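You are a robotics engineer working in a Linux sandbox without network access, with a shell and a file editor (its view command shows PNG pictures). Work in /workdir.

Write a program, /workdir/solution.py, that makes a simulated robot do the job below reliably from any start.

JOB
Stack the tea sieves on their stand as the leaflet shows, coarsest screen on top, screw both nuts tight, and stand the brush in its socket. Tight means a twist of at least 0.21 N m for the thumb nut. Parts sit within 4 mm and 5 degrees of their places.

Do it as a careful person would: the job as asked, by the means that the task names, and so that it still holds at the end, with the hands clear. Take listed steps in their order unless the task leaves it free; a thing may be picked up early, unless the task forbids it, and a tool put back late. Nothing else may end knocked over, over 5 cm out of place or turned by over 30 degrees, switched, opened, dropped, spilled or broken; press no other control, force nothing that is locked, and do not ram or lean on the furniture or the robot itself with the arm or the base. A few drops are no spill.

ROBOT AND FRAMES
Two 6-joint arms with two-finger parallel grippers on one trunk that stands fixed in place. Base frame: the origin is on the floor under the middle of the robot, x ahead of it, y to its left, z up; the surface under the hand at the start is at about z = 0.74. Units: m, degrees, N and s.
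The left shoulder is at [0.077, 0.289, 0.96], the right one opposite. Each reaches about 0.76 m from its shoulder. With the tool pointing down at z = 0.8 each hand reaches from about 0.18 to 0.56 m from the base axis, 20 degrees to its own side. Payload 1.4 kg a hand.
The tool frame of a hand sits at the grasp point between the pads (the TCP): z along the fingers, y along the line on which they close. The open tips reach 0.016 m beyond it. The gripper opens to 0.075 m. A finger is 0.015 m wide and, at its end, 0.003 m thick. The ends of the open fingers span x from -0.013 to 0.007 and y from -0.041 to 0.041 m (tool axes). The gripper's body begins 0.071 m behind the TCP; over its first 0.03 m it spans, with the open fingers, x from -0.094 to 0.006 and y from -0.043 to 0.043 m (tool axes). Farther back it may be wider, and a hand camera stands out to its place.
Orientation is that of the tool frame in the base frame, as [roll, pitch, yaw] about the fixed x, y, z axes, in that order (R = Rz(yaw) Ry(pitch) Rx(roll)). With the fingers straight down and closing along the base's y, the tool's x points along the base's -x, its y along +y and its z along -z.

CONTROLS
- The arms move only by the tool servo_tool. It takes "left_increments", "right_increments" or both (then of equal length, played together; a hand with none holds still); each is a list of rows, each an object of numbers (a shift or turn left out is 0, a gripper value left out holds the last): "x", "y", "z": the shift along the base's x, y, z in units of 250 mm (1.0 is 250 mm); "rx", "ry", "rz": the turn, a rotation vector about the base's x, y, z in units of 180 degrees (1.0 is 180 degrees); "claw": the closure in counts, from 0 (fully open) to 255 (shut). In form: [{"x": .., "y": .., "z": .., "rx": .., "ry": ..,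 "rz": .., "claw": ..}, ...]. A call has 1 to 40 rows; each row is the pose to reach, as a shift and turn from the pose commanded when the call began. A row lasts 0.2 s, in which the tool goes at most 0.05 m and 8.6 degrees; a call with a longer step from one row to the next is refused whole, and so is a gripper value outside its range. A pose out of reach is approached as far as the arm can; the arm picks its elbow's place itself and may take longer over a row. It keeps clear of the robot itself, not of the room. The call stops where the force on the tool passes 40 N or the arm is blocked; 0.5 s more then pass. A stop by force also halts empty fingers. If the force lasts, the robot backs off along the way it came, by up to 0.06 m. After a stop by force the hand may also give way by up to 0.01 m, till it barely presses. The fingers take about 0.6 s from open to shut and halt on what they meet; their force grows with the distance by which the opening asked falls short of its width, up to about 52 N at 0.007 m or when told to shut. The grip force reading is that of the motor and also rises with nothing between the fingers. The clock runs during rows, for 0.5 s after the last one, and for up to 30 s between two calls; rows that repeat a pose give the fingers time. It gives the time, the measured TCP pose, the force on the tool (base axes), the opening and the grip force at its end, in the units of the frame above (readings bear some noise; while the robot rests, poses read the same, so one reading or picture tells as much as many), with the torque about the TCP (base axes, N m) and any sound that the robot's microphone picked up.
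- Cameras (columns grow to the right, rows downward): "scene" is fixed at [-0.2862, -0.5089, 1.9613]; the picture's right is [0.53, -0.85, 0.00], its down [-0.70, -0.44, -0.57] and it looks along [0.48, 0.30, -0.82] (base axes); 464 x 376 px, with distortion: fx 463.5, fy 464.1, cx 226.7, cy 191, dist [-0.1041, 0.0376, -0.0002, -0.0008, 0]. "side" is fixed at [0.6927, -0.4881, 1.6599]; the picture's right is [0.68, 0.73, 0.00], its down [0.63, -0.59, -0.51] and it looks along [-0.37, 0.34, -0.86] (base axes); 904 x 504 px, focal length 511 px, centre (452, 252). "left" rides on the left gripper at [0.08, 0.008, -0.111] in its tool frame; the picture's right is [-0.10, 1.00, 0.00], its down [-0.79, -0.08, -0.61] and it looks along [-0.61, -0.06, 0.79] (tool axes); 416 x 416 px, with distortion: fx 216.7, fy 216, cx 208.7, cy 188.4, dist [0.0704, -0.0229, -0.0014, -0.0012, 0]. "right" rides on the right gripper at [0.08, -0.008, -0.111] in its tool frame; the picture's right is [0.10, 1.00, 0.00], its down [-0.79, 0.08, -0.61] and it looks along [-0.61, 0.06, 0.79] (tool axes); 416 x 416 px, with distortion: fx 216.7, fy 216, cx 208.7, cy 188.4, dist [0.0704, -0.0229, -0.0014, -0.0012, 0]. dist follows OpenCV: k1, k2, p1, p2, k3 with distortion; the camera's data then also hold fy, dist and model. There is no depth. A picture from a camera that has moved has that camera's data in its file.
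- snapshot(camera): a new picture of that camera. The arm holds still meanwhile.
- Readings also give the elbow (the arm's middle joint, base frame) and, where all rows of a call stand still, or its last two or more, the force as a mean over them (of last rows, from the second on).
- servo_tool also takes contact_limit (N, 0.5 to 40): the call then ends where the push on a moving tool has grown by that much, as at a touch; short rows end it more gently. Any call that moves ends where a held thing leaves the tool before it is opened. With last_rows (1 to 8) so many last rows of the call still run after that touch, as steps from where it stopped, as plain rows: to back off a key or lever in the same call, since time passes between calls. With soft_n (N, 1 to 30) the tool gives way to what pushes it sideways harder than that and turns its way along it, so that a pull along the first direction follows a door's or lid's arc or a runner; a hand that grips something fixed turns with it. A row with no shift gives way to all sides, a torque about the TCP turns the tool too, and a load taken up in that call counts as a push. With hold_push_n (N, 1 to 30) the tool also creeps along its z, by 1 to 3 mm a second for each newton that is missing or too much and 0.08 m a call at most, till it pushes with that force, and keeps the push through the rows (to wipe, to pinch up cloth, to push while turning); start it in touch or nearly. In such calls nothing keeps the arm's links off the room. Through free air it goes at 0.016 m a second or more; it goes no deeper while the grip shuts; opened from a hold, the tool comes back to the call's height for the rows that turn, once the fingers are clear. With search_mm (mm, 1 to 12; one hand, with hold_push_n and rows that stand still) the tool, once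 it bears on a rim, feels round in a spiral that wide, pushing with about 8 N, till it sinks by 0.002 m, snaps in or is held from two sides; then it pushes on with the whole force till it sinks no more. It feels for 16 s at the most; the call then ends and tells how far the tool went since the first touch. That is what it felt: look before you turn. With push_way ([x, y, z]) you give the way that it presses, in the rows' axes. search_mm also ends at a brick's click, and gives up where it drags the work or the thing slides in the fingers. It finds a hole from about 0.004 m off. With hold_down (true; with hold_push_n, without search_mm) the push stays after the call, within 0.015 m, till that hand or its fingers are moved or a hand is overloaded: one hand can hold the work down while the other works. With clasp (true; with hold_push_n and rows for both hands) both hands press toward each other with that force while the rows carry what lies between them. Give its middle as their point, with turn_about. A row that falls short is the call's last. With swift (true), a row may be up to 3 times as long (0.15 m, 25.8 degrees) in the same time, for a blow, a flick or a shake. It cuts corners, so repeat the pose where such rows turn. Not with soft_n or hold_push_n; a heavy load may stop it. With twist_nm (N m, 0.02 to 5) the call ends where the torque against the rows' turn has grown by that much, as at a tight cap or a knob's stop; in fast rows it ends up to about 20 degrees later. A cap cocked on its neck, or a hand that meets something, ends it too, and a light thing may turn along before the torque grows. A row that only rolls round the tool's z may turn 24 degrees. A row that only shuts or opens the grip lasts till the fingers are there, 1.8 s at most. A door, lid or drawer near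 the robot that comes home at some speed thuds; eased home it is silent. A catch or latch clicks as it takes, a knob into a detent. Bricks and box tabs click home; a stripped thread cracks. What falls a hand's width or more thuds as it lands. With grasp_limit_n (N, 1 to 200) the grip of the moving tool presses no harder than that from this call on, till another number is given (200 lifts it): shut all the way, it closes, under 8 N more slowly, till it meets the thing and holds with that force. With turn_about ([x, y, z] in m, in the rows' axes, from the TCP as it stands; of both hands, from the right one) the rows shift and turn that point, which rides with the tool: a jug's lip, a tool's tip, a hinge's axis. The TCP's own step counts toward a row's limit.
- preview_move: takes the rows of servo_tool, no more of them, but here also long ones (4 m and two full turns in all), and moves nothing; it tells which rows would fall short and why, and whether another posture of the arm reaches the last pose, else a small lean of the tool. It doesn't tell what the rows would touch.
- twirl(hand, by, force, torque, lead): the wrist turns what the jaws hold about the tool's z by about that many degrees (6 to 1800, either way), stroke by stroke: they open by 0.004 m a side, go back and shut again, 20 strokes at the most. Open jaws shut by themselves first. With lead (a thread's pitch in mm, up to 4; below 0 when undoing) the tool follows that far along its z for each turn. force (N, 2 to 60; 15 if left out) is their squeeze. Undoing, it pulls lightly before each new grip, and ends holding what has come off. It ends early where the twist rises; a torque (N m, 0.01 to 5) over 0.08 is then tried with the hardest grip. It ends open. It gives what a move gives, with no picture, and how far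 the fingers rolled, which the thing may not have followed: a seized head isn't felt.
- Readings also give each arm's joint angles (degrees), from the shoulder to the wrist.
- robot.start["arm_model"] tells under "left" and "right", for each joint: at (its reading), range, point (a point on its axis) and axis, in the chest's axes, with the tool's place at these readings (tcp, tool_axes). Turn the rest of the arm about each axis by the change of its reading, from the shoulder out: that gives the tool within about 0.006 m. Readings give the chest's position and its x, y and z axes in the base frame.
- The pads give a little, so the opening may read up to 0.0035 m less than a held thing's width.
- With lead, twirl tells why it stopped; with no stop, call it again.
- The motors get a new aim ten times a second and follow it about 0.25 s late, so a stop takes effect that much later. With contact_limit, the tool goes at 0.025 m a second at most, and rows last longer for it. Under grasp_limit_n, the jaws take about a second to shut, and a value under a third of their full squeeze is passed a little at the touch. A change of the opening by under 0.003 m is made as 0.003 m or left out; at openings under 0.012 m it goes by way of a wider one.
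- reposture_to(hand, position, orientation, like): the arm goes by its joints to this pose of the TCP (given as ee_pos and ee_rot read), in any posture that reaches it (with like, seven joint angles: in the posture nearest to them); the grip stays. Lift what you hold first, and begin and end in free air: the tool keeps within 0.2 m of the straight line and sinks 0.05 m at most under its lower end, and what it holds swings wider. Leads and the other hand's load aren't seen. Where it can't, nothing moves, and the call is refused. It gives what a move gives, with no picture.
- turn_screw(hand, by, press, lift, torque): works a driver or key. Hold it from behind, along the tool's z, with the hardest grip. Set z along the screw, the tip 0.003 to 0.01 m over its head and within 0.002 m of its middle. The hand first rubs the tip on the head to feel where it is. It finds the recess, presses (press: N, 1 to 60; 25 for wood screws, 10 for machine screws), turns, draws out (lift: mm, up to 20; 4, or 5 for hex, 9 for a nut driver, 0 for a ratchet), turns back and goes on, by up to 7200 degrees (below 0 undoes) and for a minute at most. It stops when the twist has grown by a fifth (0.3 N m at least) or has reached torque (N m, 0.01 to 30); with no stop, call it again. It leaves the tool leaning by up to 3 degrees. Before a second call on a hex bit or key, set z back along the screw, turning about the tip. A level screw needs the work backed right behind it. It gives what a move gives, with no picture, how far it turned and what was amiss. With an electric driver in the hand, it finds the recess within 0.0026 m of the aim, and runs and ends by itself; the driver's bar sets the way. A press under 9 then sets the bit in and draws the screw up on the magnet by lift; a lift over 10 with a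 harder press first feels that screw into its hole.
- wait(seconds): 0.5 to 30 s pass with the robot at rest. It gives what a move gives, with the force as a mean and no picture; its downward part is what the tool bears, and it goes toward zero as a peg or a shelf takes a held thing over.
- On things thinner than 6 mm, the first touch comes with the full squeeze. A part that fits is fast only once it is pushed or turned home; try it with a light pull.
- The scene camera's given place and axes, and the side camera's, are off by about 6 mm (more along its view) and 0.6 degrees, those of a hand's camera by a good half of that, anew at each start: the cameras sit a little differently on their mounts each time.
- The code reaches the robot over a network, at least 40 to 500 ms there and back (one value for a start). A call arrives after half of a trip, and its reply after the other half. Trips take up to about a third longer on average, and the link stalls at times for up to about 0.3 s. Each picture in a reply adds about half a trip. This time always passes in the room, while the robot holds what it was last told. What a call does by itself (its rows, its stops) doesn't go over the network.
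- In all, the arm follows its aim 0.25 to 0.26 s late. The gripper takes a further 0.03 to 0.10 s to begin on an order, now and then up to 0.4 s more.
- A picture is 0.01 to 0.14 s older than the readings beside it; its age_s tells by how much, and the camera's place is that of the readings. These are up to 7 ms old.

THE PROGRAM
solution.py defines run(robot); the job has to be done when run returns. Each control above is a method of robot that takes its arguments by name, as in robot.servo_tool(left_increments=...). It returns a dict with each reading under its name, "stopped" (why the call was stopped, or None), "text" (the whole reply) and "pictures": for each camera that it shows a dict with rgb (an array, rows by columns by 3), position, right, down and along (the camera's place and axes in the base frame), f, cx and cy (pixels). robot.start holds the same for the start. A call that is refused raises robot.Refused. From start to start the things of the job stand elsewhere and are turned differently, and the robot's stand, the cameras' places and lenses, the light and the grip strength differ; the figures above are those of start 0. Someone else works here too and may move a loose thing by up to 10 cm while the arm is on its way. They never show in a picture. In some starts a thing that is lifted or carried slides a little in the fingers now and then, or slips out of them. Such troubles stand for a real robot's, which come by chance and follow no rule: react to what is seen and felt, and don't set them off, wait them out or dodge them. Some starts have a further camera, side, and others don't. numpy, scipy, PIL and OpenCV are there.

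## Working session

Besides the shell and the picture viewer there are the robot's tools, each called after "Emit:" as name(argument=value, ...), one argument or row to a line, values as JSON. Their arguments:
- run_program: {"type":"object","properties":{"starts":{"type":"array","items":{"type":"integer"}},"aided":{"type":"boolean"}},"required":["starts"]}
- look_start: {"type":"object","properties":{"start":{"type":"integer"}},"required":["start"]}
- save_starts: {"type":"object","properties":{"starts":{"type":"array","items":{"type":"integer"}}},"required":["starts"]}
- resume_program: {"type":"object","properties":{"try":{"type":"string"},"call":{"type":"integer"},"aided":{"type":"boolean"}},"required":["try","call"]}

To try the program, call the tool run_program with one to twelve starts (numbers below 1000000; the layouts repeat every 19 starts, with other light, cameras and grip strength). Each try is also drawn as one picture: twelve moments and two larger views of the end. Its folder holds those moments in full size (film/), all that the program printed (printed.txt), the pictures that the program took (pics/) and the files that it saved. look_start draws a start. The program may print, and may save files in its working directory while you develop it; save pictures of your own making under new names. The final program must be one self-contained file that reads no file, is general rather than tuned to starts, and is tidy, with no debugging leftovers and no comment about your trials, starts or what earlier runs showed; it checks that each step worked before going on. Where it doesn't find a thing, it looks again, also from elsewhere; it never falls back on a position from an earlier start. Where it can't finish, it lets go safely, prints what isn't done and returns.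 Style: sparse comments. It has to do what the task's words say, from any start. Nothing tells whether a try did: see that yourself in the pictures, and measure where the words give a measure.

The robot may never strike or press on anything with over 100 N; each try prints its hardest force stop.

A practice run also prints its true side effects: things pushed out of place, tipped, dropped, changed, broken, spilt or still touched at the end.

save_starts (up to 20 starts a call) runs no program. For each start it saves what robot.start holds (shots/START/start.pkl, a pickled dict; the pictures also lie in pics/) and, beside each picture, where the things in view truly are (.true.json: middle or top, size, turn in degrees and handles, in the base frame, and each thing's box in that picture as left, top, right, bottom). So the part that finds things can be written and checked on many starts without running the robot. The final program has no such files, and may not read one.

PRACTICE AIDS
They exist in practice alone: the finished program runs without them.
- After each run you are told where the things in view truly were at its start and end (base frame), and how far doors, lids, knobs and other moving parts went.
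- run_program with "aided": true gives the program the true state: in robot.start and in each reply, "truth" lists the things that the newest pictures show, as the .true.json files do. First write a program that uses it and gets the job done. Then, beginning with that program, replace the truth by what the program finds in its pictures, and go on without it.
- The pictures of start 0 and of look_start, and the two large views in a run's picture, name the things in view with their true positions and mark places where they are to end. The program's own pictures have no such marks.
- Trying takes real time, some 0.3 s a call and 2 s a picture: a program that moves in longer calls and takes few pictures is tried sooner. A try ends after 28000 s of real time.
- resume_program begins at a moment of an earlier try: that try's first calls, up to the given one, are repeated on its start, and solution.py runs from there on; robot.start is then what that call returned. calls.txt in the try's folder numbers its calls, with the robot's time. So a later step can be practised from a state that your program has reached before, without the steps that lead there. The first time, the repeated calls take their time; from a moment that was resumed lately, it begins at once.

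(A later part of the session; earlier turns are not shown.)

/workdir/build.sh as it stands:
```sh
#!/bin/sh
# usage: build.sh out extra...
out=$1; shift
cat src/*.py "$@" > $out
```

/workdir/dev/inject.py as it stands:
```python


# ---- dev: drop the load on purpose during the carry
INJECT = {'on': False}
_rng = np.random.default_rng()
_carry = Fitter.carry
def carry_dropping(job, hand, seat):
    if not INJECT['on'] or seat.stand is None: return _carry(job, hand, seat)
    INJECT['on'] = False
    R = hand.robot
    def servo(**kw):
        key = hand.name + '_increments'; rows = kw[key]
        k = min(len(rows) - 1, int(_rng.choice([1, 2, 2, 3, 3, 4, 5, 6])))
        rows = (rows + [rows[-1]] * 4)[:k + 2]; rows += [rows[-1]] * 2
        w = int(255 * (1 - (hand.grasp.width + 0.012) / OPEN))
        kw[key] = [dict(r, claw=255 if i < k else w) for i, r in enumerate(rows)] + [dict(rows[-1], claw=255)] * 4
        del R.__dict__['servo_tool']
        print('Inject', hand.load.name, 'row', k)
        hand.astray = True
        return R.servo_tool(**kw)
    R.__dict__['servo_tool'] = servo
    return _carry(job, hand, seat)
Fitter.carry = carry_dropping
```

```bash
cd /workdir && cat src/g_job.py
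```

```text
# ---------------------------------------------------------------- grips and seats

PLATE, PITCH, SKIRT, LEDGE = 0.01, 0.034, 0.008, 0.011
RIMS = PLATE + 0.03 + PITCH * np.arange(4)
BAR_SEAT, NUT_SEAT, THREAD_TOP, STUD_TIP = 0.146, 0.156, 0.163, 0.17
SOCKET_FLOOR, SOCKET_TOP = 0.0105, 0.0343
TIP = np.array([0.001, 0.0, 0.016])
AZIMUTHS = np.radians(np.arange(0, 360, 6))
PICK_HEIGHTS = (0, 0.015, 0.04)
OVER, OVERTURNED = 0.02, 35
# Tilts at which an overturned part may be set down: from 20 degrees a nut drops onto its foot, from 104 onto its edge.
SETTINGS = {"nut": (0, 20, 104), "brush": (0, 90)}


class Grasp:
    """The tool's pose on a part that leans by some degrees, its tips depth below a point, and the width that it should read."""

    def __init__(self, point, depth, tilt, width, liking=0.0, lean=0.0):
        tip = (-0.4 * depth * np.tan(np.radians(22 - tilt)), 0, -depth)
        self.pose = rigid(point, turn(1, np.radians(lean))) @ rigid(tip, pointing(0, tilt)) @ rigid(-TIP)
        self.width, self.opening, self.liking = width, width + 0.018, liking - (abs(tilt - 20) + abs(tilt - lean - 20)) / 80


def grasps(name, lean=0.0):
    top, tilts = SHAPES[name].height, (5, 14, 22, 30, 36, 42, 47)
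    if name in ("pan", "ring"):
        return [Grasp((0, side * 0.049, top), 0.017, tilt, 0.004) for tilt in tilts for side in (1, -1)]
    if name.endswith("screen"):
        return [Grasp((0, 0, top), 0.014, tilt, 0.012) for tilt in tilts]
    if name == "lid":
        return [Grasp((0, 0, top), 0.017, tilt, 0.0152) for tilt in tilts]
    if name == "bar":
        return [Grasp((x, 0, top), depth, tilt, 0.0375, -3 * abs(x) - (depth < 0.008))
                for tilt in tilts for x, depth in ((-0.02, 0.0085), (0, 0.0085), (0.025, 0.0085), (0, 0.006))]
    if lean > OVERTURNED:
        holds = ([(0.011, 0.0015 + 0.0055 * np.sin(np.radians(lean)), 0.0288)] if name == "nut" else
                 [(z, 0.0035, 0.0136) for z in (0.042, 0.056)])
        return [Grasp((0, 0, z), depth, tilt, width, 0, way * lean)
                for z, depth, width in holds for tilt in (-29, -25, -15, 5, 22, 36, 42, 46, 49) for way in (1, -1)]
    if name == "nut":
        return [Grasp((0, 0, top), 0.011, tilt, 0.0288) for tilt in (-15, -5) + tilts + (54, 62)]
    return [Grasp((0, 0, z), 0.016, tilt, 0.0136, -10 * (z - 0.06) - 1.5 * (tilt < 0) + abs(tilt - 20) / 40)
            for tilt in (-52, -45, -38, -30, -20, -10, 20, 30, 42, 48, 54, 60) for z in (0.06, 0.07)]


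class Seat:
    """Where a part belongs, on the stand or (without one) on the table, and how far above that it begins to enter."""

    def __init__(self, stand, local, entry=0.0, below=None):
        self.stand, self.local, self.entry, self.below = stand, local, entry, below

    def pose(self, play=0.0003):
        """The pose of the seated part: centred on the part below, and by some play nearer to the stand's axis."""
        T = self.stand.pose() @ self.local if self.stand else self.local
        if self.below is None:
            return T
        off = apply(inverse(T), self.below.place()) * (1, 1, 0)
        return T @ rigid(off - unit(off) * min(np.linalg.norm(off), play))

    def heights(self, least=0.0):
        return np.linspace(least, self.entry + OVER, 3)

    def offset(self, thing):
        return inverse(self.pose()) @ thing.pose()

    def holds(self, thing):
        T = self.offset(thing)
        slope = np.hypot(T[2, 0], T[2, 1]) if thing.shape.round else abs(T[2, 0])
        high = T[2, 3] + thing.shape.radius * slope
        return not thing.lost and np.hypot(T[0, 3], T[1, 3]) < 0.004 and high < max(0.003, 0.25 * self.entry)


def turnings(thing):
    return rigid(R=turn(2, AZIMUTHS if thing.shape.round else np.array([0, np.pi])))


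def resting(thing):
    """A thing's pose, set upright unless it clearly leans."""
    T = thing.pose()
    return T if tilt_of(T) > 6 else rigid(T[:3, 3], turn(2, yaw_of(T)))


def rolled(degrees):
    """A roll of the bar about its length, which its holes allow and which lets the arm reach farther."""
    return turned_about(np.eye(4), UP * 0.004, turn(0, np.radians(degrees)))


def release_height(thing, seat, roll):
    """The bar is let go just over its seat, where the fingertips stay clear of the lid."""
    return 0.0 if thing.shape.round or not seat.stand else 0.004 + 0.0007 * abs(roll)


def nearest_turning(thing, base, grip, near):
    """The tool's pose that has the thing at base, with the bearing nearest to that of the pose near."""
    T = base @ grip
    if thing.shape.round:
        M = base[:3, :3].T @ near[:3, :3] @ grip[:3, :3].T
        return base @ rigid(R=turn(2, np.arctan2(M[1, 0] - M[0, 1], M[0, 0] + M[1, 1]))) @ grip
    return T if T[:3, 1] @ near[:3, 1] > 0 else base @ rigid(R=turn(2, np.pi)) @ grip


# ---------------------------------------------------------------- looking for things

VIEWS = (((0.38, 0.12, 1.0), -35, 15), ((0.3, 0.12, 0.98), 0, 0), ((0.37, 0.36, 1.0), 5, 12),
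         ((0.25, 0.14, 0.97), -70, 0), ((0.25, 0.33, 1.0), -10, 3), ((0.46, 0.22, 0.98), -15, 25))
PARK = ((0.28, 0.42, 1.0), -10, 10)
SIGHT = np.array([-0.38, 0.0, 0.925])
TABLE_SPOTS = np.array([(x, y, TABLE) for x in (0.28, 0.48) for y in (-0.45, -0.27, -0.09, 0.09, 0.27, 0.45)])


def view_pose(hand, view):
    p, azimuth, tilt = view
    return rigid(np.multiply(p, (1, SIDE[hand.name], 1)), pointing(azimuth * SIDE[hand.name], tilt))


class Lookout:
    """Both hands, as the bearers of their cameras."""

    def __init__(self, robot):
        self.world = World(robot.start)
        self.hands = [Hand(robot, self.world, name) for name in HANDS]
        self.stand, self.stand_checked = self.world.stand, False

    def survey(self):
        for view, hand in itertools.product(VIEWS, self.hands):
            hand.follow([view_pose(hand, view)])
            self.world.discover(hand.look())
            if all(thing.known for thing in self.world.things):
                return
        for thing in self.world.things[::-1]:
            if not thing.known:
                self.find(thing)

    def park(self, hand):
        if np.linalg.norm(hand.miss(view_pose(hand, PARK))) > 0.03:
            hand.travel(view_pose(hand, PARK))

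    def make_way_for(self, hand):
        for other in self.hands:
            if other is not hand:
                self.park(other)

    def viewpoints(self, point, distance, count):
        """Hands and poses from which a camera sees a point, the nearest first and then from other sides."""
        R = np.array([pointing(azimuth, tilt) for azimuth in range(-120, 121, 20) for tilt in (0, 15, 30, 45)])
        views = []
        for hand in self.hands:
            room = hand.room(OPEN)
            poses = rigid(point - R @ (distance * SIGHT + hand.tool.mount[:3, 3]), R)
            sight = np.c_[np.linspace(0, 0.7 * distance, 12)[:, None] * SIGHT + hand.tool.mount[:3, 3], np.zeros(12)]
            poses = poses[(room.ease(poses) > 5) & (room.gap(poses) > 0.025)]
            for T, clear in zip(poses, room.gaps(poses, sight).min(1)):
                effort = np.linalg.norm(hand.miss(T)) + 0.1 * np.linalg.norm(rotvec(T @ inverse(hand.pose())))
                grazing = max(165 - tilt_of(T), 0) / 45
                views.append([effort + grazing - 15 * min(clear, 0.02), hand, T])
        for _ in range(min(count, len(views))):
            _, hand, T = views.pop(int(np.argmin([view[0] for view in views])))
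            yield hand, T
            for view in views:
                view[0] += 2 * np.exp(-np.linalg.norm(rotvec(view[2] @ inverse(T))) ** 2)

    def look_from(self, hand, T):
        self.make_way_for(hand)
        opening = None if hand.load else OPEN
        route = hand.route(T, opening)
        if route:
            hand.travel(T, opening, route)
            self.world.discover(hand.look())

    def find(self, thing):
        """Looks for a lost thing around its last place, and then all over the table, till two views agree on it."""
        last, size = thing.place() if thing.known else np.array([0.4, 0.0, TABLE]), min(thing.shape.radius, 0.055)
        spots = sorted(TABLE_SPOTS, key=lambda spot: np.linalg.norm(spot - last))
        views, sightings = [(last, 0.21 + 2.2 * size, 3)] + [(spot, 0.33, 1) for spot in spots] + [(last, 0.26, 6)], []
        if thing.lost:
            thing.shape = SHAPES.get("fallen " + thing.name, thing.shape)
        while thing.lost:
            if not views:
                raise Missing("the %s can't be found" % thing.name)
            for hand, T in self.viewpoints(*views.pop(0)):
                self.look_from(hand, T)
                if not thing.lost:
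                    agreed = any(np.linalg.norm(thing.middle() - middle) < 0.015 for middle in sightings)
                    if thing.shape.tumbles and not agreed and len(sightings) < 6:
                        thing.lost = True
                        sightings.append(thing.middle())
                        views.insert(0, (thing.middle(), 0.17 + 1.8 * size, 3))
                    break

    def sight(self, hand, thing):
        """Makes sure of a thing, as far as the hand's camera can see it."""
        for _ in range(2):
            picture = hand.look()
            if thing.seen or not thing.match or thing.match.count < 12:
                return
        thing.lost = True
        self.world.discover(picture)
        raise Trouble("the %s is not where it was" % thing.name)

    def sight_stand(self, hand):
        """Makes sure of the stand or of what it bears; in doubt, steps back for a better look."""
        family = [thing for thing in self.world.things if self.stand in (thing, thing.parent)]
        for _ in range(2):
            hand.look()
            if any(thing.seen for thing in family) or not any(thing.match and thing.match.count > 25 for thing in family):
                return
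        if not self.stand_checked:
            before, back = self.stand.pose(), inverse(self.stand.pose()) @ hand.pose()
            self.stand.lost = True
            hand.rise(0.03)
            self.find(self.stand)
            if np.abs(self.stand.pose() - before)[:3].dot((0.1, 0.1, 0, 1)).max() > 0.012:
                raise Trouble("the stand has been moved")
            self.stand_checked = True
            self.make_way_for(hand)
            hand.travel(raised(self.stand.pose() @ back, 0.02))
            hand.look()


# ---------------------------------------------------------------- picking and placing

class Fitter(Lookout):
    def __init__(self, robot):
        super().__init__(robot)
        self.homes = {}

    def options(self, hand, thing, base, grip, opening, heights):
        """Tool poses that have the thing at base, and what each is worth."""
        poses = base @ turnings(thing) @ grip
        without = () if np.allclose(base[:3, 3], thing.place()) else (thing,)
        worth = Room(self.world, hand.name, opening, without=without).worth(
            poses, heights, apply(inverse(grip), UP * min(thing.shape.height, 0.04)))
        facing = unit(-poses[:, :2, 0]) @ unit(base[:2, 3] - arm_base(hand.name)[:2])
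        variety = RANDOM.normal(0, 100 * self.world.slack, len(poses))
        return poses, np.where(worth > 0, 3 - 0.25 / (np.abs(worth) + 0.1) + 0.2 * facing + variety, -9)

    def seatings(self, hand, thing, seat, grip, opening):
        """Worth, tool pose and roll of the ways to seat a thing, the best first."""
        ways = []
        for roll in (0, 3, -3, 6, -6, 9, -9, 12, -12) if seat.stand and not thing.shape.round else (0,):
            heights = seat.heights(release_height(thing, seat, roll))
            poses, worth = self.options(hand, thing, seat.pose() @ rolled(roll), grip, opening, heights)
            ways += [(w - 0.6 * (roll / 12) ** 2 - abs(roll) / 40, T, roll) for w, T in zip(worth, poses) if w > 0]
        return sorted(ways, key=lambda way: -way[0])

    def plans(self, thing, start, seat):
        """Worth, hand, grasp and picking pose of the ways to take a thing from start to its seat, the best first."""
        plans = []
        for hand, grasp in itertools.product(self.hands, grasps(thing.name, tilt_of(start))):
            picks, worth = self.options(hand, thing, start, grasp.pose, grasp.opening, PICK_HEIGHTS)
            for placing, _, _ in self.seatings(hand, thing, seat, grasp.pose, grasp.opening)[:1] if worth.max() > 0 else ():
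                plans.append((0.7 * worth.max() + placing + grasp.liking, hand, grasp, picks[worth.argmax()]))
        return sorted(plans, key=lambda plan: -plan[0])

    def free_places(self, thing, tilt):
        """Places on the trays that this thing or a large one has left, the latest first."""
        others = [other for other in self.world.parts if other is not thing and other.parent is None and other.shape.round]
        homes = [home for owner, home in reversed(self.homes.items())
                 if (owner is thing and thing.name != "brush" or thing.shape.round and owner.shape.round and owner.shape.radius > 0.04)
                 and all(np.linalg.norm((other.place() - home[:3, 3])[:2]) > other.shape.radius + thing.shape.radius + 0.01
                         for other in others)]
        if tilt:
            nearest = sorted(homes, key=lambda home: np.linalg.norm(home[:3, 3] - thing.place()))[:3]
            homes = [thing.shape.lying(np.array([[*home[:3, 3], bearing, np.radians(tilt)]]))[0]
                     for home in nearest for bearing in AZIMUTHS[::6]]
        return [Seat(None, home) for home in homes]

    def relays(self, thing, start, seat, tilts):
        """Worth, plan and place of the ways to set a thing down from which it can go on, as upright as may be."""
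        for k, tilt in enumerate(tilts):
            relays = []
            for place in self.free_places(thing, tilt):
                for plan in self.plans(thing, start, place)[:1]:
                    onward = self.plans(thing, place.pose(), seat)
                    further = onward or self.relays(thing, place.pose(), seat, tilts[:k])
                    relays += [(min(plan[0], way[0]) - (not onward), plan, place) for way in further[:1]]
            if relays:
                return sorted(relays, key=lambda relay: -relay[0])
        return []

    def pick(self, hand, thing, grasp, near):
        def target(height):
            return raised(nearest_turning(thing, resting(thing), grasp.pose, near), height)

        self.make_way_for(hand)
        for _ in range(2):
            hand.travel(target(0.04), grasp.opening)
            self.sight(hand, thing)
            if np.linalg.norm(hand.miss(target(0.04))[:2]) < 0.009:
                break
        hand.lower(target(0.02), 0.003, 2)
        self.sight(hand, thing)
        hand.lower(target(0), 0.0015)
        if hand.miss(target(0))[2] < -0.005:
            raise Trouble("the fingers didn't get round the %s" % thing.name)
        self.homes.setdefault(thing, resting(thing))
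        hand.take(thing, grasp)
< truncated lines 300-304 >
...the load over a seat; gives the roll with which it is to enter."""
        thing = hand.load
        for _, T, roll in self.seatings(hand, thing, seat, inverse(thing.local), hand.grasp.opening)[:6]:
            over = raised(T, seat.entry + OVER)
            route = hand.route(over)
            if route:
                hand.travel(over, route=route)
                return roll
        raise Trouble("no way to carry the %s" % thing.name)

    def put_down(self, hand, place):
        thing = hand.load
        self.carry(hand, place)
        for height in (0.008, 0):
            hand.look()
            hand.lower(raised(nearest_turning(thing, place.pose(), inverse(thing.local), hand.pose()), height), 0.003, 2)
        hand.let_go()
        hand.rise(0.04)
        thing.lost = tilt_of(place.pose()) > 6
        hand.look()

    def peep(self, hand):
        """Looks past the load from both sides, as it hides its seat from straight above."""
        over, room = hand.pose(), hand.room()
        for side in (1, -1):
            aside = shifted(over, side * unit(over[:3, 1] * (1, 1, 0)) * (0.02 + min(hand.load.shape.radius, 0.02)))
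            way = between(over, aside)
            if room.ease(way).min() > 1 and room.gap(way).min() > min(0.006, room.gap(over[None])[0] - 0.001):
                hand.follow([aside])
                self.sight_stand(hand)
        hand.follow([over])

    def insert(self, hand, seat, roll):
        """Sets the load lightly on its seat's mouth and draws it across till it drops in."""
        thing, near = hand.load, hand.pose()
        stacked, entered = thing.shape.round and thing.shape.radius > 0.04, min(0.0035, seat.entry - 0.002)
        last = release_height(thing, seat, roll)

        def target(height, off=0.0, play=0.0003):
            base = seat.pose(play) @ rolled(roll)
            return shifted(nearest_turning(thing, base, inverse(thing.local), near), off + UP * height)

        def depth():
            return seat.entry + hand.miss(target(0))[2]

        def aside():
            return np.linalg.norm(hand.miss(target(0))[:2])

        for attempt in range(12):
            way = turn(2, yaw_of(near) + 2.4 * (attempt - 1))[:, 0]
            off = -0.002 * way * (attempt > 0)
            if attempt % 4 == 0 and (attempt or not stacked):
                self.peep(hand)
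            self.sight_stand(hand)
            if aside() > 0.008 or depth() > -0.008:
                hand.follow([target(seat.entry + OVER)])
            hand.lower(target(seat.entry + 0.011, off), 0.002, 2)
            hand.look()
            hand.lower(target(seat.entry + 0.004, off), 0.0007, 4)
            if aside() > 0.0025 + 0.002 * (attempt > 0):
                continue
            hand.nudge(UP * min(depth() - 0.008, -0.003))
            self.note("touch", hand, seat)
            if depth() < entered:
                pressed, before = hand.aim, hand.pose()
                hand.nudge(0.009 * (way if attempt else unit(hand.miss(target(0)) * (1, 1, 0))) - 0.001 * UP, 0.002)
                self.note("drag", hand, seat)
                hand.nudge((pressed - hand.aim + 0.7 * (hand.pose() - before))[:3, 3] * (1, 1, 0) - 0.002 * UP)
                self.note("back", hand, seat)
            if depth() > entered:
                for _ in range(2):
                    miss = hand.miss(target(last, play=0.001)) * (stacked, stacked, 1)
                    if np.hypot(miss[0], miss[1]) > 0.001 or miss[2] < -0.001:
                        hand.nudge(np.clip(miss, (-0.003, -0.003, -1), (0.003, 0.003, 0)), 0.004)
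                        self.note("down", hand, seat)
                if depth() > seat.entry - last - min(0.45 * seat.entry, 0.005) and aside() < 0.005:
                    return
            hand.follow([raised(hand.pose(), max(depth(), 0) + 0.01), target(seat.entry + OVER)])
        raise Trouble("the %s doesn't go into its place" % thing.name)

    def note(self, *a):
        pass

    def inspect(self, hand, thing, seat):
        """Sees whether a thing that was let go sits in its seat, from other sides too if it doesn't seem to."""
        self.settle(thing, seat, spread((1, 1, 1.2), 0.8))
        hand.look()
        for hand, T in self.viewpoints(thing.place() + UP * thing.shape.height, 0.2, 3):
            if thing.seen and seat.holds(thing):
                break
            self.look_from(hand, T)
        thing.lost = not thing.seen

    def settle(self, thing, seat, covariance):
        off = np.clip(seat.offset(thing)[:3, 3] * (1, 1, 0), -0.0012, 0.0012)
        yaw = np.pi * (not thing.shape.round and seat.offset(thing)[0, 0] < 0)
        thing.hang(self.stand, inverse(self.stand.pose()) @ seat.pose() @ rigid(off, turn(2, yaw)), covariance)

    def recover(self):
        """Gets both hands empty and clear of the parts."""
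        for hand in self.hands:
            if hand.cramped():
                hand.rise(0.04)
            if hand.load:
                hand.look()
                thing = hand.load
                places = (place for tilt in SETTINGS.get(thing.name, (0,)) for place in self.free_places(thing, tilt)
                          if self.seatings(hand, thing, place, inverse(thing.local), hand.grasp.opening))
                self.put_down(hand, next(places, Seat(None, self.homes[thing])))

    def persist(self, step, *arguments):
        """Tries a step again after trouble."""
        for left in range(7, -1, -1):
            self.stand_checked, self.world.slack = False, 0.0008 * np.clip(6 - left, 0, 3)
            try:
                if left < 7:
                    self.recover()
                return step(*arguments)
            except Trouble as trouble:
                if not left or isinstance(trouble, Missing):
                    raise
                print("Trying again, as", trouble)

    def plan(self, thing, seat):
        """The hand, grasp and picking pose that take a thing to its seat, if need be after setting it down elsewhere."""
        for _ in range(4):
            start = resting(thing)
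            for plan in self.plans(thing, start, seat):
                return plan[1:]
            relays = self.relays(thing, start, seat, SETTINGS.get(thing.name, (0,)) if tilt_of(start) > OVERTURNED else (0,))
            if not relays:
                break
            _, (_, hand, grasp, near), place = relays[0]
            self.pick(hand, thing, grasp, near)
            self.put_down(hand, place)
            self.find(thing)
        raise Trouble("the %s is out of reach" % thing.name)

    def install(self, thing, seat):
        thing.seats[self.stand] = seat.local
        self.find(self.stand)
        self.find(thing)
        if not seat.holds(thing):
            hand, grasp, near = self.plan(thing, seat)
            self.pick(hand, thing, grasp, near)
            self.insert(hand, seat, self.carry(hand, seat))
            hand.let_go()
            hand.rise(0.04)
            self.inspect(hand, thing, seat)
        if not seat.holds(thing):
            raise Trouble("the %s doesn't sit right" % thing.name)
        self.settle(thing, seat, spread((0.7, 0.7, 0.4), 0.3))


# ---------------------------------------------------------------- screwing a nut down

SEATED, MOST_TURNS = 2160, 10
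LOOSE, FIRM = 0.044, 0.0245
# Twists in N m: what the joints' friction adds to a reading, the least that will do, and what is aimed at.
DRAG, TIGHT, SNUG = 0.12, 0.27, 0.34


class Screwing:
    """Strokes of one hand about a stud's axis, with the tool tilted so that the arm can reach."""

    def __init__(self, fitter, nut, seat):
        self.fitter, self.nut, self.seat = fitter, nut, seat
        self.hand = self.grasp = None
        self.turned = self.low = self.high = 0.0

    def plan(self):
        """Chooses the hand and the tilt that allow the longest stroke."""
        best, bearings = -np.inf, np.radians(np.arange(0, 360, 4))
        for hand, grasp in itertools.product(self.fitter.hands, grasps("nut")):
            poses = self.seat.pose() @ rigid(R=turn(2, bearings)) @ grasp.pose
            room = Room(self.fitter.world, hand.name, LOOSE, without=(self.nut,))
            worth = room.worth(poses, (NUT_SEAT - THREAD_TOP, 0, 0.012), apply(inverse(grasp.pose), UP * 0.016))
            for span in re.finditer("1{5,}", "".join("01"[int(w > 0.2)] for w in np.tile(worth, 2))):
                middle, half = 2 * (span.start() + span.end() - 1), min(2 * (len(span.group()) - 1), 60)
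                value = half + 15 * grasp.liking - 25 * grasp.liking ** 2 - 20 * np.linalg.norm(hand.miss(poses[0]))
                if value > best:
                    best, self.hand, self.grasp, self.low, self.high = value, hand, grasp, middle - half, middle + half
        if best == -np.inf:
            raise Trouble("no hand can turn the nut")

    def place(self):
        sunk = min(self.turned / SEATED, 1) * (THREAD_TOP - NUT_SEAT)
        return raised(self.seat.local, -sunk)

    def pose(self, bearing, dz=0.0):
        return self.fitter.stand.pose() @ self.place() @ rigid(UP * dz, turn(2, np.radians(bearing))) @ self.grasp.pose

    def bearing(self):
        middle = (self.low + self.high) / 2
        return middle + np.degrees(wrap(yaw_of(self.hand.pose() @ inverse(self.pose(middle)))))

    def swing(self, to, opening, dz=0.0, **options):
        """Sets the opening and turns to a bearing."""
        start = self.bearing()
        way = np.linspace(start, to, int(abs(to - start) / 8.2) + 2)[1:]
        return self.hand.play([self.hand.aim] + [self.hand.command(self.pose(b, dz)) for b in way], opening, **options)

    def torque(self):
        return self.hand.torque_about(self.seat.pose()[:3, 3])

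    def look(self):
        self.nut.hang(self.fitter.stand, self.place(), spread((0.3, 0.3, 2), 0.5))
        self.fitter.sight_stand(self.hand)

    def work(self):
        if not self.seat.holds(self.nut):
            self.fitter.find(self.nut)
            self.turned *= self.seat.holds(self.nut)
        self.fitter.install(self.nut, self.seat)
        self.plan()
        hand, middle = self.hand, (self.low + self.high) / 2
        self.fitter.make_way_for(hand)
        hand.travel(self.pose(middle, 0.025), LOOSE)
        self.look()
        hand.grip(LOOSE)
        hand.lower(self.pose(middle), 0.002)
        strokes = itertools.count()
        while not (self.turned >= SEATED and self.tighten()):
            if self.turned > 360 * MOST_TURNS:
                self.turned = 0.0
                hand.grip(LOOSE)
                raise Trouble("the nut doesn't come tight")
            if not self.stroke(next(strokes) % 4 == 0) and self.turned < SEATED and self.tighten():
                break
        self.turned = SEATED
        hand.rise(0.03)
        self.look()

    def stroke(self, looking):
        """One stroke with a light grip; tells whether the nut ran free."""
        if not self.swing(self.high, LOOSE):
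            raise Trouble("the %s hand was stopped at the nut" % self.hand.name)
        if looking:
            self.look()
        free = self.swing(self.low, FIRM, -0.003 if self.turned < 720 else -0.001, twist_nm=0.18)
        self.note("stroke")
        self.check_grip()
        self.turned += self.high - self.bearing()
        return free

    def check_grip(self):
        if abs(self.hand.tool.opening - self.grasp.width) > 0.002:
            self.hand.grip(LOOSE)
            self.nut.lost = True
            raise Trouble("the fingers lost the nut")

    def wring(self):
        """Turns in small steps with the hardest grip; gives the highest twist that held for two steps."""
        hand, bearing = self.hand, min((self.low + self.high) / 2 + 20, self.high)
        self.swing(bearing, LOOSE)
        self.look()
        hand.lower(self.pose(bearing), 0.0012, 2)
        hand.grip(0)
        self.check_grip()
        twists, best, end = [0.0], 0.0, max(bearing - 45, self.low)
        while bearing > end and best < SNUG and twists[-1] > max(twists) - 0.2 and (len(twists) < 6 or best > 0.08):
            step = 3 if max(twists) > 0.08 or len(twists) < 3 else 6
            bearing, self.turned = bearing - step, self.turned + step
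            hand.play([hand.command(self.pose(bearing))] * 2)
            twists.append(self.torque() - DRAG)
            best = max(best, min(twists[-2:]))
            self.note("wring")
        hand.grip(LOOSE)
        return best

    def tighten(self):
        """Tells whether the nut has withstood more than the twist asked for, in grip after grip."""
        held = []
        while len(held) < 8:
            held.append(self.wring())
            if held[-1] < 0.1:
                return False
            if len(held) >= 2 and min(held[-2:]) >= SNUG or len(held) >= 3 and min(held[-3:]) >= TIGHT:
                return True
        return False

    def note(self, what):
        pass


# ---------------------------------------------------------------- the job

def steps(fitter):
    """What is to be done, in order: a description, a method and its arguments."""
    stand, pan, *rings, fine, medium, coarse, lid, bar, nut, other_nut, brush = fitter.world.parts

    def placing(thing, z, entry, at=(0, 0), below=None):
        return "place the " + thing.name, fitter.install, thing, Seat(stand, rigid((*at, z)), entry, below)

    todo = [placing(pan, PLATE, 0.0045)]
    for rim_height, below, ring, sieve in zip(RIMS, [pan, *rings], rings, (fine, medium, coarse)):
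        todo.append(placing(ring, rim_height - SKIRT, SKIRT, below=below))
        todo.append(placing(sieve, rim_height - SKIRT + LEDGE, ring.shape.height - LEDGE, below=ring))
    todo.append(placing(lid, RIMS[3] - SKIRT, SKIRT, below=rings[2]))
    todo.append(placing(bar, BAR_SEAT, STUD_TIP - BAR_SEAT))
    for thing, stud in zip((nut, other_nut), STUDS):
        seat = Seat(stand, rigid((*stud, THREAD_TOP)), STUD_TIP - THREAD_TOP)
        todo.append(("put a nut on and screw it tight", Screwing(fitter, thing, seat).work))
    todo.append(("make sure that the first nut is still tight", todo[-2][1]))
    todo.append(placing(brush, SOCKET_FLOOR, SOCKET_TOP - SOCKET_FLOOR, SOCKET))
    return todo


def withdraw(fitter):
    """Sets down what is held and takes both hands out of the way."""
    for step in ([fitter.recover] * 2 + [hand.unload for hand in fitter.hands]
                 + [lambda hand=hand: fitter.park(hand) for hand in fitter.hands]):
        try:
            step()
        except Trouble as trouble:
            print("While withdrawing,", trouble)


def run(robot):
    fitter = Fitter(robot)
    todo = steps(fitter)
    try:
        fitter.survey()
        while todo:
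            fitter.persist(*todo[0][1:])
            todo.pop(0)
        print("Done: the sieves are stacked, both nuts are tight and the brush stands in its socket.")
    except Trouble as trouble:
        print("Stopped, as %s. Not done: %s." % (trouble, "; ".join(step[0] for step in todo)))
    withdraw(fitter)
```

```bash
cd /workdir && ./build.sh solution.py dev/devrun.py dev/spy.py dev/inject.py dev/e9.py && OMP_NUM_THREADS=1 python -c "import solution" && cat dev/devrun.py dev/spy.py | head -120
```

```text
import pickle, io, time, traceback, sys
class Logged:
    def __init__(s, robot):
        s.robot, s.start, s.Refused, s.log, s.marks = robot, robot.start, robot.Refused, [('start', {}, robot.start)], {}
    def __getattr__(s, name):
        def call(**kw):
            r = getattr(s.robot, name)(**kw); s.log.append((name, kw, r)); return r
        return call
class _P(pickle.Pickler):
    def persistent_id(s, o):
        if isinstance(o, Logged) or type(o).__name__ == 'Replay': return ('robot',)
        if isinstance(o, type) and globals().get(o.__name__) is o and o.__name__ != 'Rotation': return ('class', o.__name__)
        if isinstance(o, Shape):
            for k, v in SHAPES.items():
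                if v is o: return ('shape', k)
def freeze(job):
    f = io.BytesIO(); _P(f).dump((job, RANDOM.bit_generator.state)); return f.getvalue()
def thaw(data, robot):
    class U(pickle.Unpickler):
        def persistent_load(s, i): return robot if i[0] == 'robot' else globals()[i[1]] if i[0] == 'class' else SHAPES[i[1]]
    job, RANDOM.bit_generator.state = U(io.BytesIO(data)).load()
    return job
class Tee:
    def __init__(s, R): s.R, s.real, s.f, s.line = R, sys.stdout, open('trace.txt', 'w'), ''
    def write(s, t):
        s.f.write(t); s.line += t
        if t.endswith('\n'):
            if s.line[:1].isupper(): s.real.write('%d %s' % (len(s.R.log) - 1, s.line))
            s.line = ''
    def flush(s): s.f.flush()
def run(robot):
    R = Logged(robot); t0 = time.time(); real, sys.stdout = sys.stdout, Tee(R)
    try: main(R)
    except Exception: traceback.print_exc(file=real)
    finally:
        sys.stdout.flush(); sys.stdout = real
        pickle.dump((R.log, R.marks), open('log.pkl', 'wb')); print('calls', len(R.log) - 1, 'real', round(time.time() - t0))
def mark(R, job):
    R.marks[len(R.log) - 1] = freeze(job); print('mark', len(R.log) - 1)
def resumed(R, run, call):
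    return thaw(pickle.load(open(f'/workdir/runs/{run}/log.pkl', 'rb'))[1][call], R)


# ---- dev logging
def _truth(robot):
    for e in robot.log[::-1]:
        if e[2].get('truth'): return e[2]['truth']
    return []
def truth_near(hand, thing):
    key = thing.name.split()[0]
    tr = [t for t in _truth(hand.robot) if key in t['name'] and 'tray' not in t['name']]
    if not tr: return ''
    t = min(tr, key=lambda t: np.linalg.norm(np.array(t['centre']) - thing.middle()))
    return 'T', *[round(1e3 * x) for x in t['centre']], t['yaw'], t['tilt']
def _wrap(cls, name, after, before=None):
    f = getattr(cls, name)
    def g(*a, **k):
        if before: before(*a, **k)
        r = f(*a, **k)
        if after: after(r, *a, **k)
        return r
    setattr(cls, name, g)
def _n(hand): return '@%d' % (len(hand.robot.log) - 1)
def _q(t): return '%.2f%s' % (t.match.quality, '' if t.seen else '!') if t.match else '-'
def _az(T): return round(np.degrees(wrap(yaw_of(T) - np.pi)))
def _off(seat, t):
    T = seat.offset(t); return '%s tilt %.1f' % (np.round(T[:3, 3] * 1e3, 1), tilt_of(T))
_wrap(Fitter, 'pick', lambda r, job, hand, thing, *a: print('  ', _n(hand), 'held', hand.tool.opening, _q(thing), 'tilt %.1f' % tilt_of(thing.pose()), truth_near(hand, thing)),
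      lambda job, hand, thing, g, near: print(_n(hand), thing.name, hand.name, np.round(thing.place() * 1e3), 'tilt', round(np.degrees(np.arctan2(g.pose[0, 2], -g.pose[2, 2]))), 'lean %.0f' % tilt_of(thing.pose()), 'az', _az(near)))
_wrap(Fitter, 'carry', lambda r, job, hand, seat: print('  ', _n(hand), 'over', _off(seat, hand.load), 'az', _az(hand.pose()), 'roll', r))
Fitter.note = lambda job, what, hand, seat: print('     ', _n(hand), what, _off(seat, hand.load), _q(hand.load), _q(job.stand), truth_near(hand, hand.load), hand.reply[hand.name + '_ft_force'][2])
_wrap(Fitter, 'inspect', lambda r, job, hand, t, seat: print('  ', _n(hand), 'left', seat.holds(t), _off(seat, t), _q(t), _q(job.stand), truth_near(hand, t)))
_LOST = []
_wrap(Fitter, 'find', lambda r, job, t: _LOST.pop() and print('Found', t.name, np.round(t.middle() * 1e3), 'tilt %.0f' % tilt_of(t.pose()), _q(t), *truth_near(job.hands[0], t)),
      lambda job, t: _LOST.append(t.lost) or t.lost and print(_n(job.hands[0]), 'find', t.name))
_wrap(Fitter, 'put_down', lambda r, job, hand, place: print('  ', _n(hand), 'put down', np.round(place.pose()[:3, 3] * 1e3), round(tilt_of(place.pose()))))
_wrap(World, 'recognise', lambda r, w, pic, t: r and w.stand.known and t.known and print('      recognised', t.name, np.round(t.middle() * 1e3), 'tilt %.0f' % tilt_of(t.pose()), _q(t)))
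_wrap(Fitter, 'survey', lambda r, job: print(_n(job.hands[0]), 'survey, unknown:', [t.name for t in job.world.things if not t.known]))
_wrap(Screwing, 'plan', lambda r, s: print(_n(s.hand), 'screw', s.hand.name, 'tilt', round(180 - tilt_of(s.grasp.pose)), s.low, s.high))
Screwing.note = lambda s, what: print('     ', _n(s.hand), what, round(s.turned), 'M %.2f' % s.torque(), 'b %.0f' % s.bearing(), np.round(s.hand.miss(s.pose(s.bearing())) * -1e3, 1), s.hand.tool.opening, _q(s.nut), truth_near(s.hand, s.nut), (s.hand.reply['stopped'] or '')[30:60])
```

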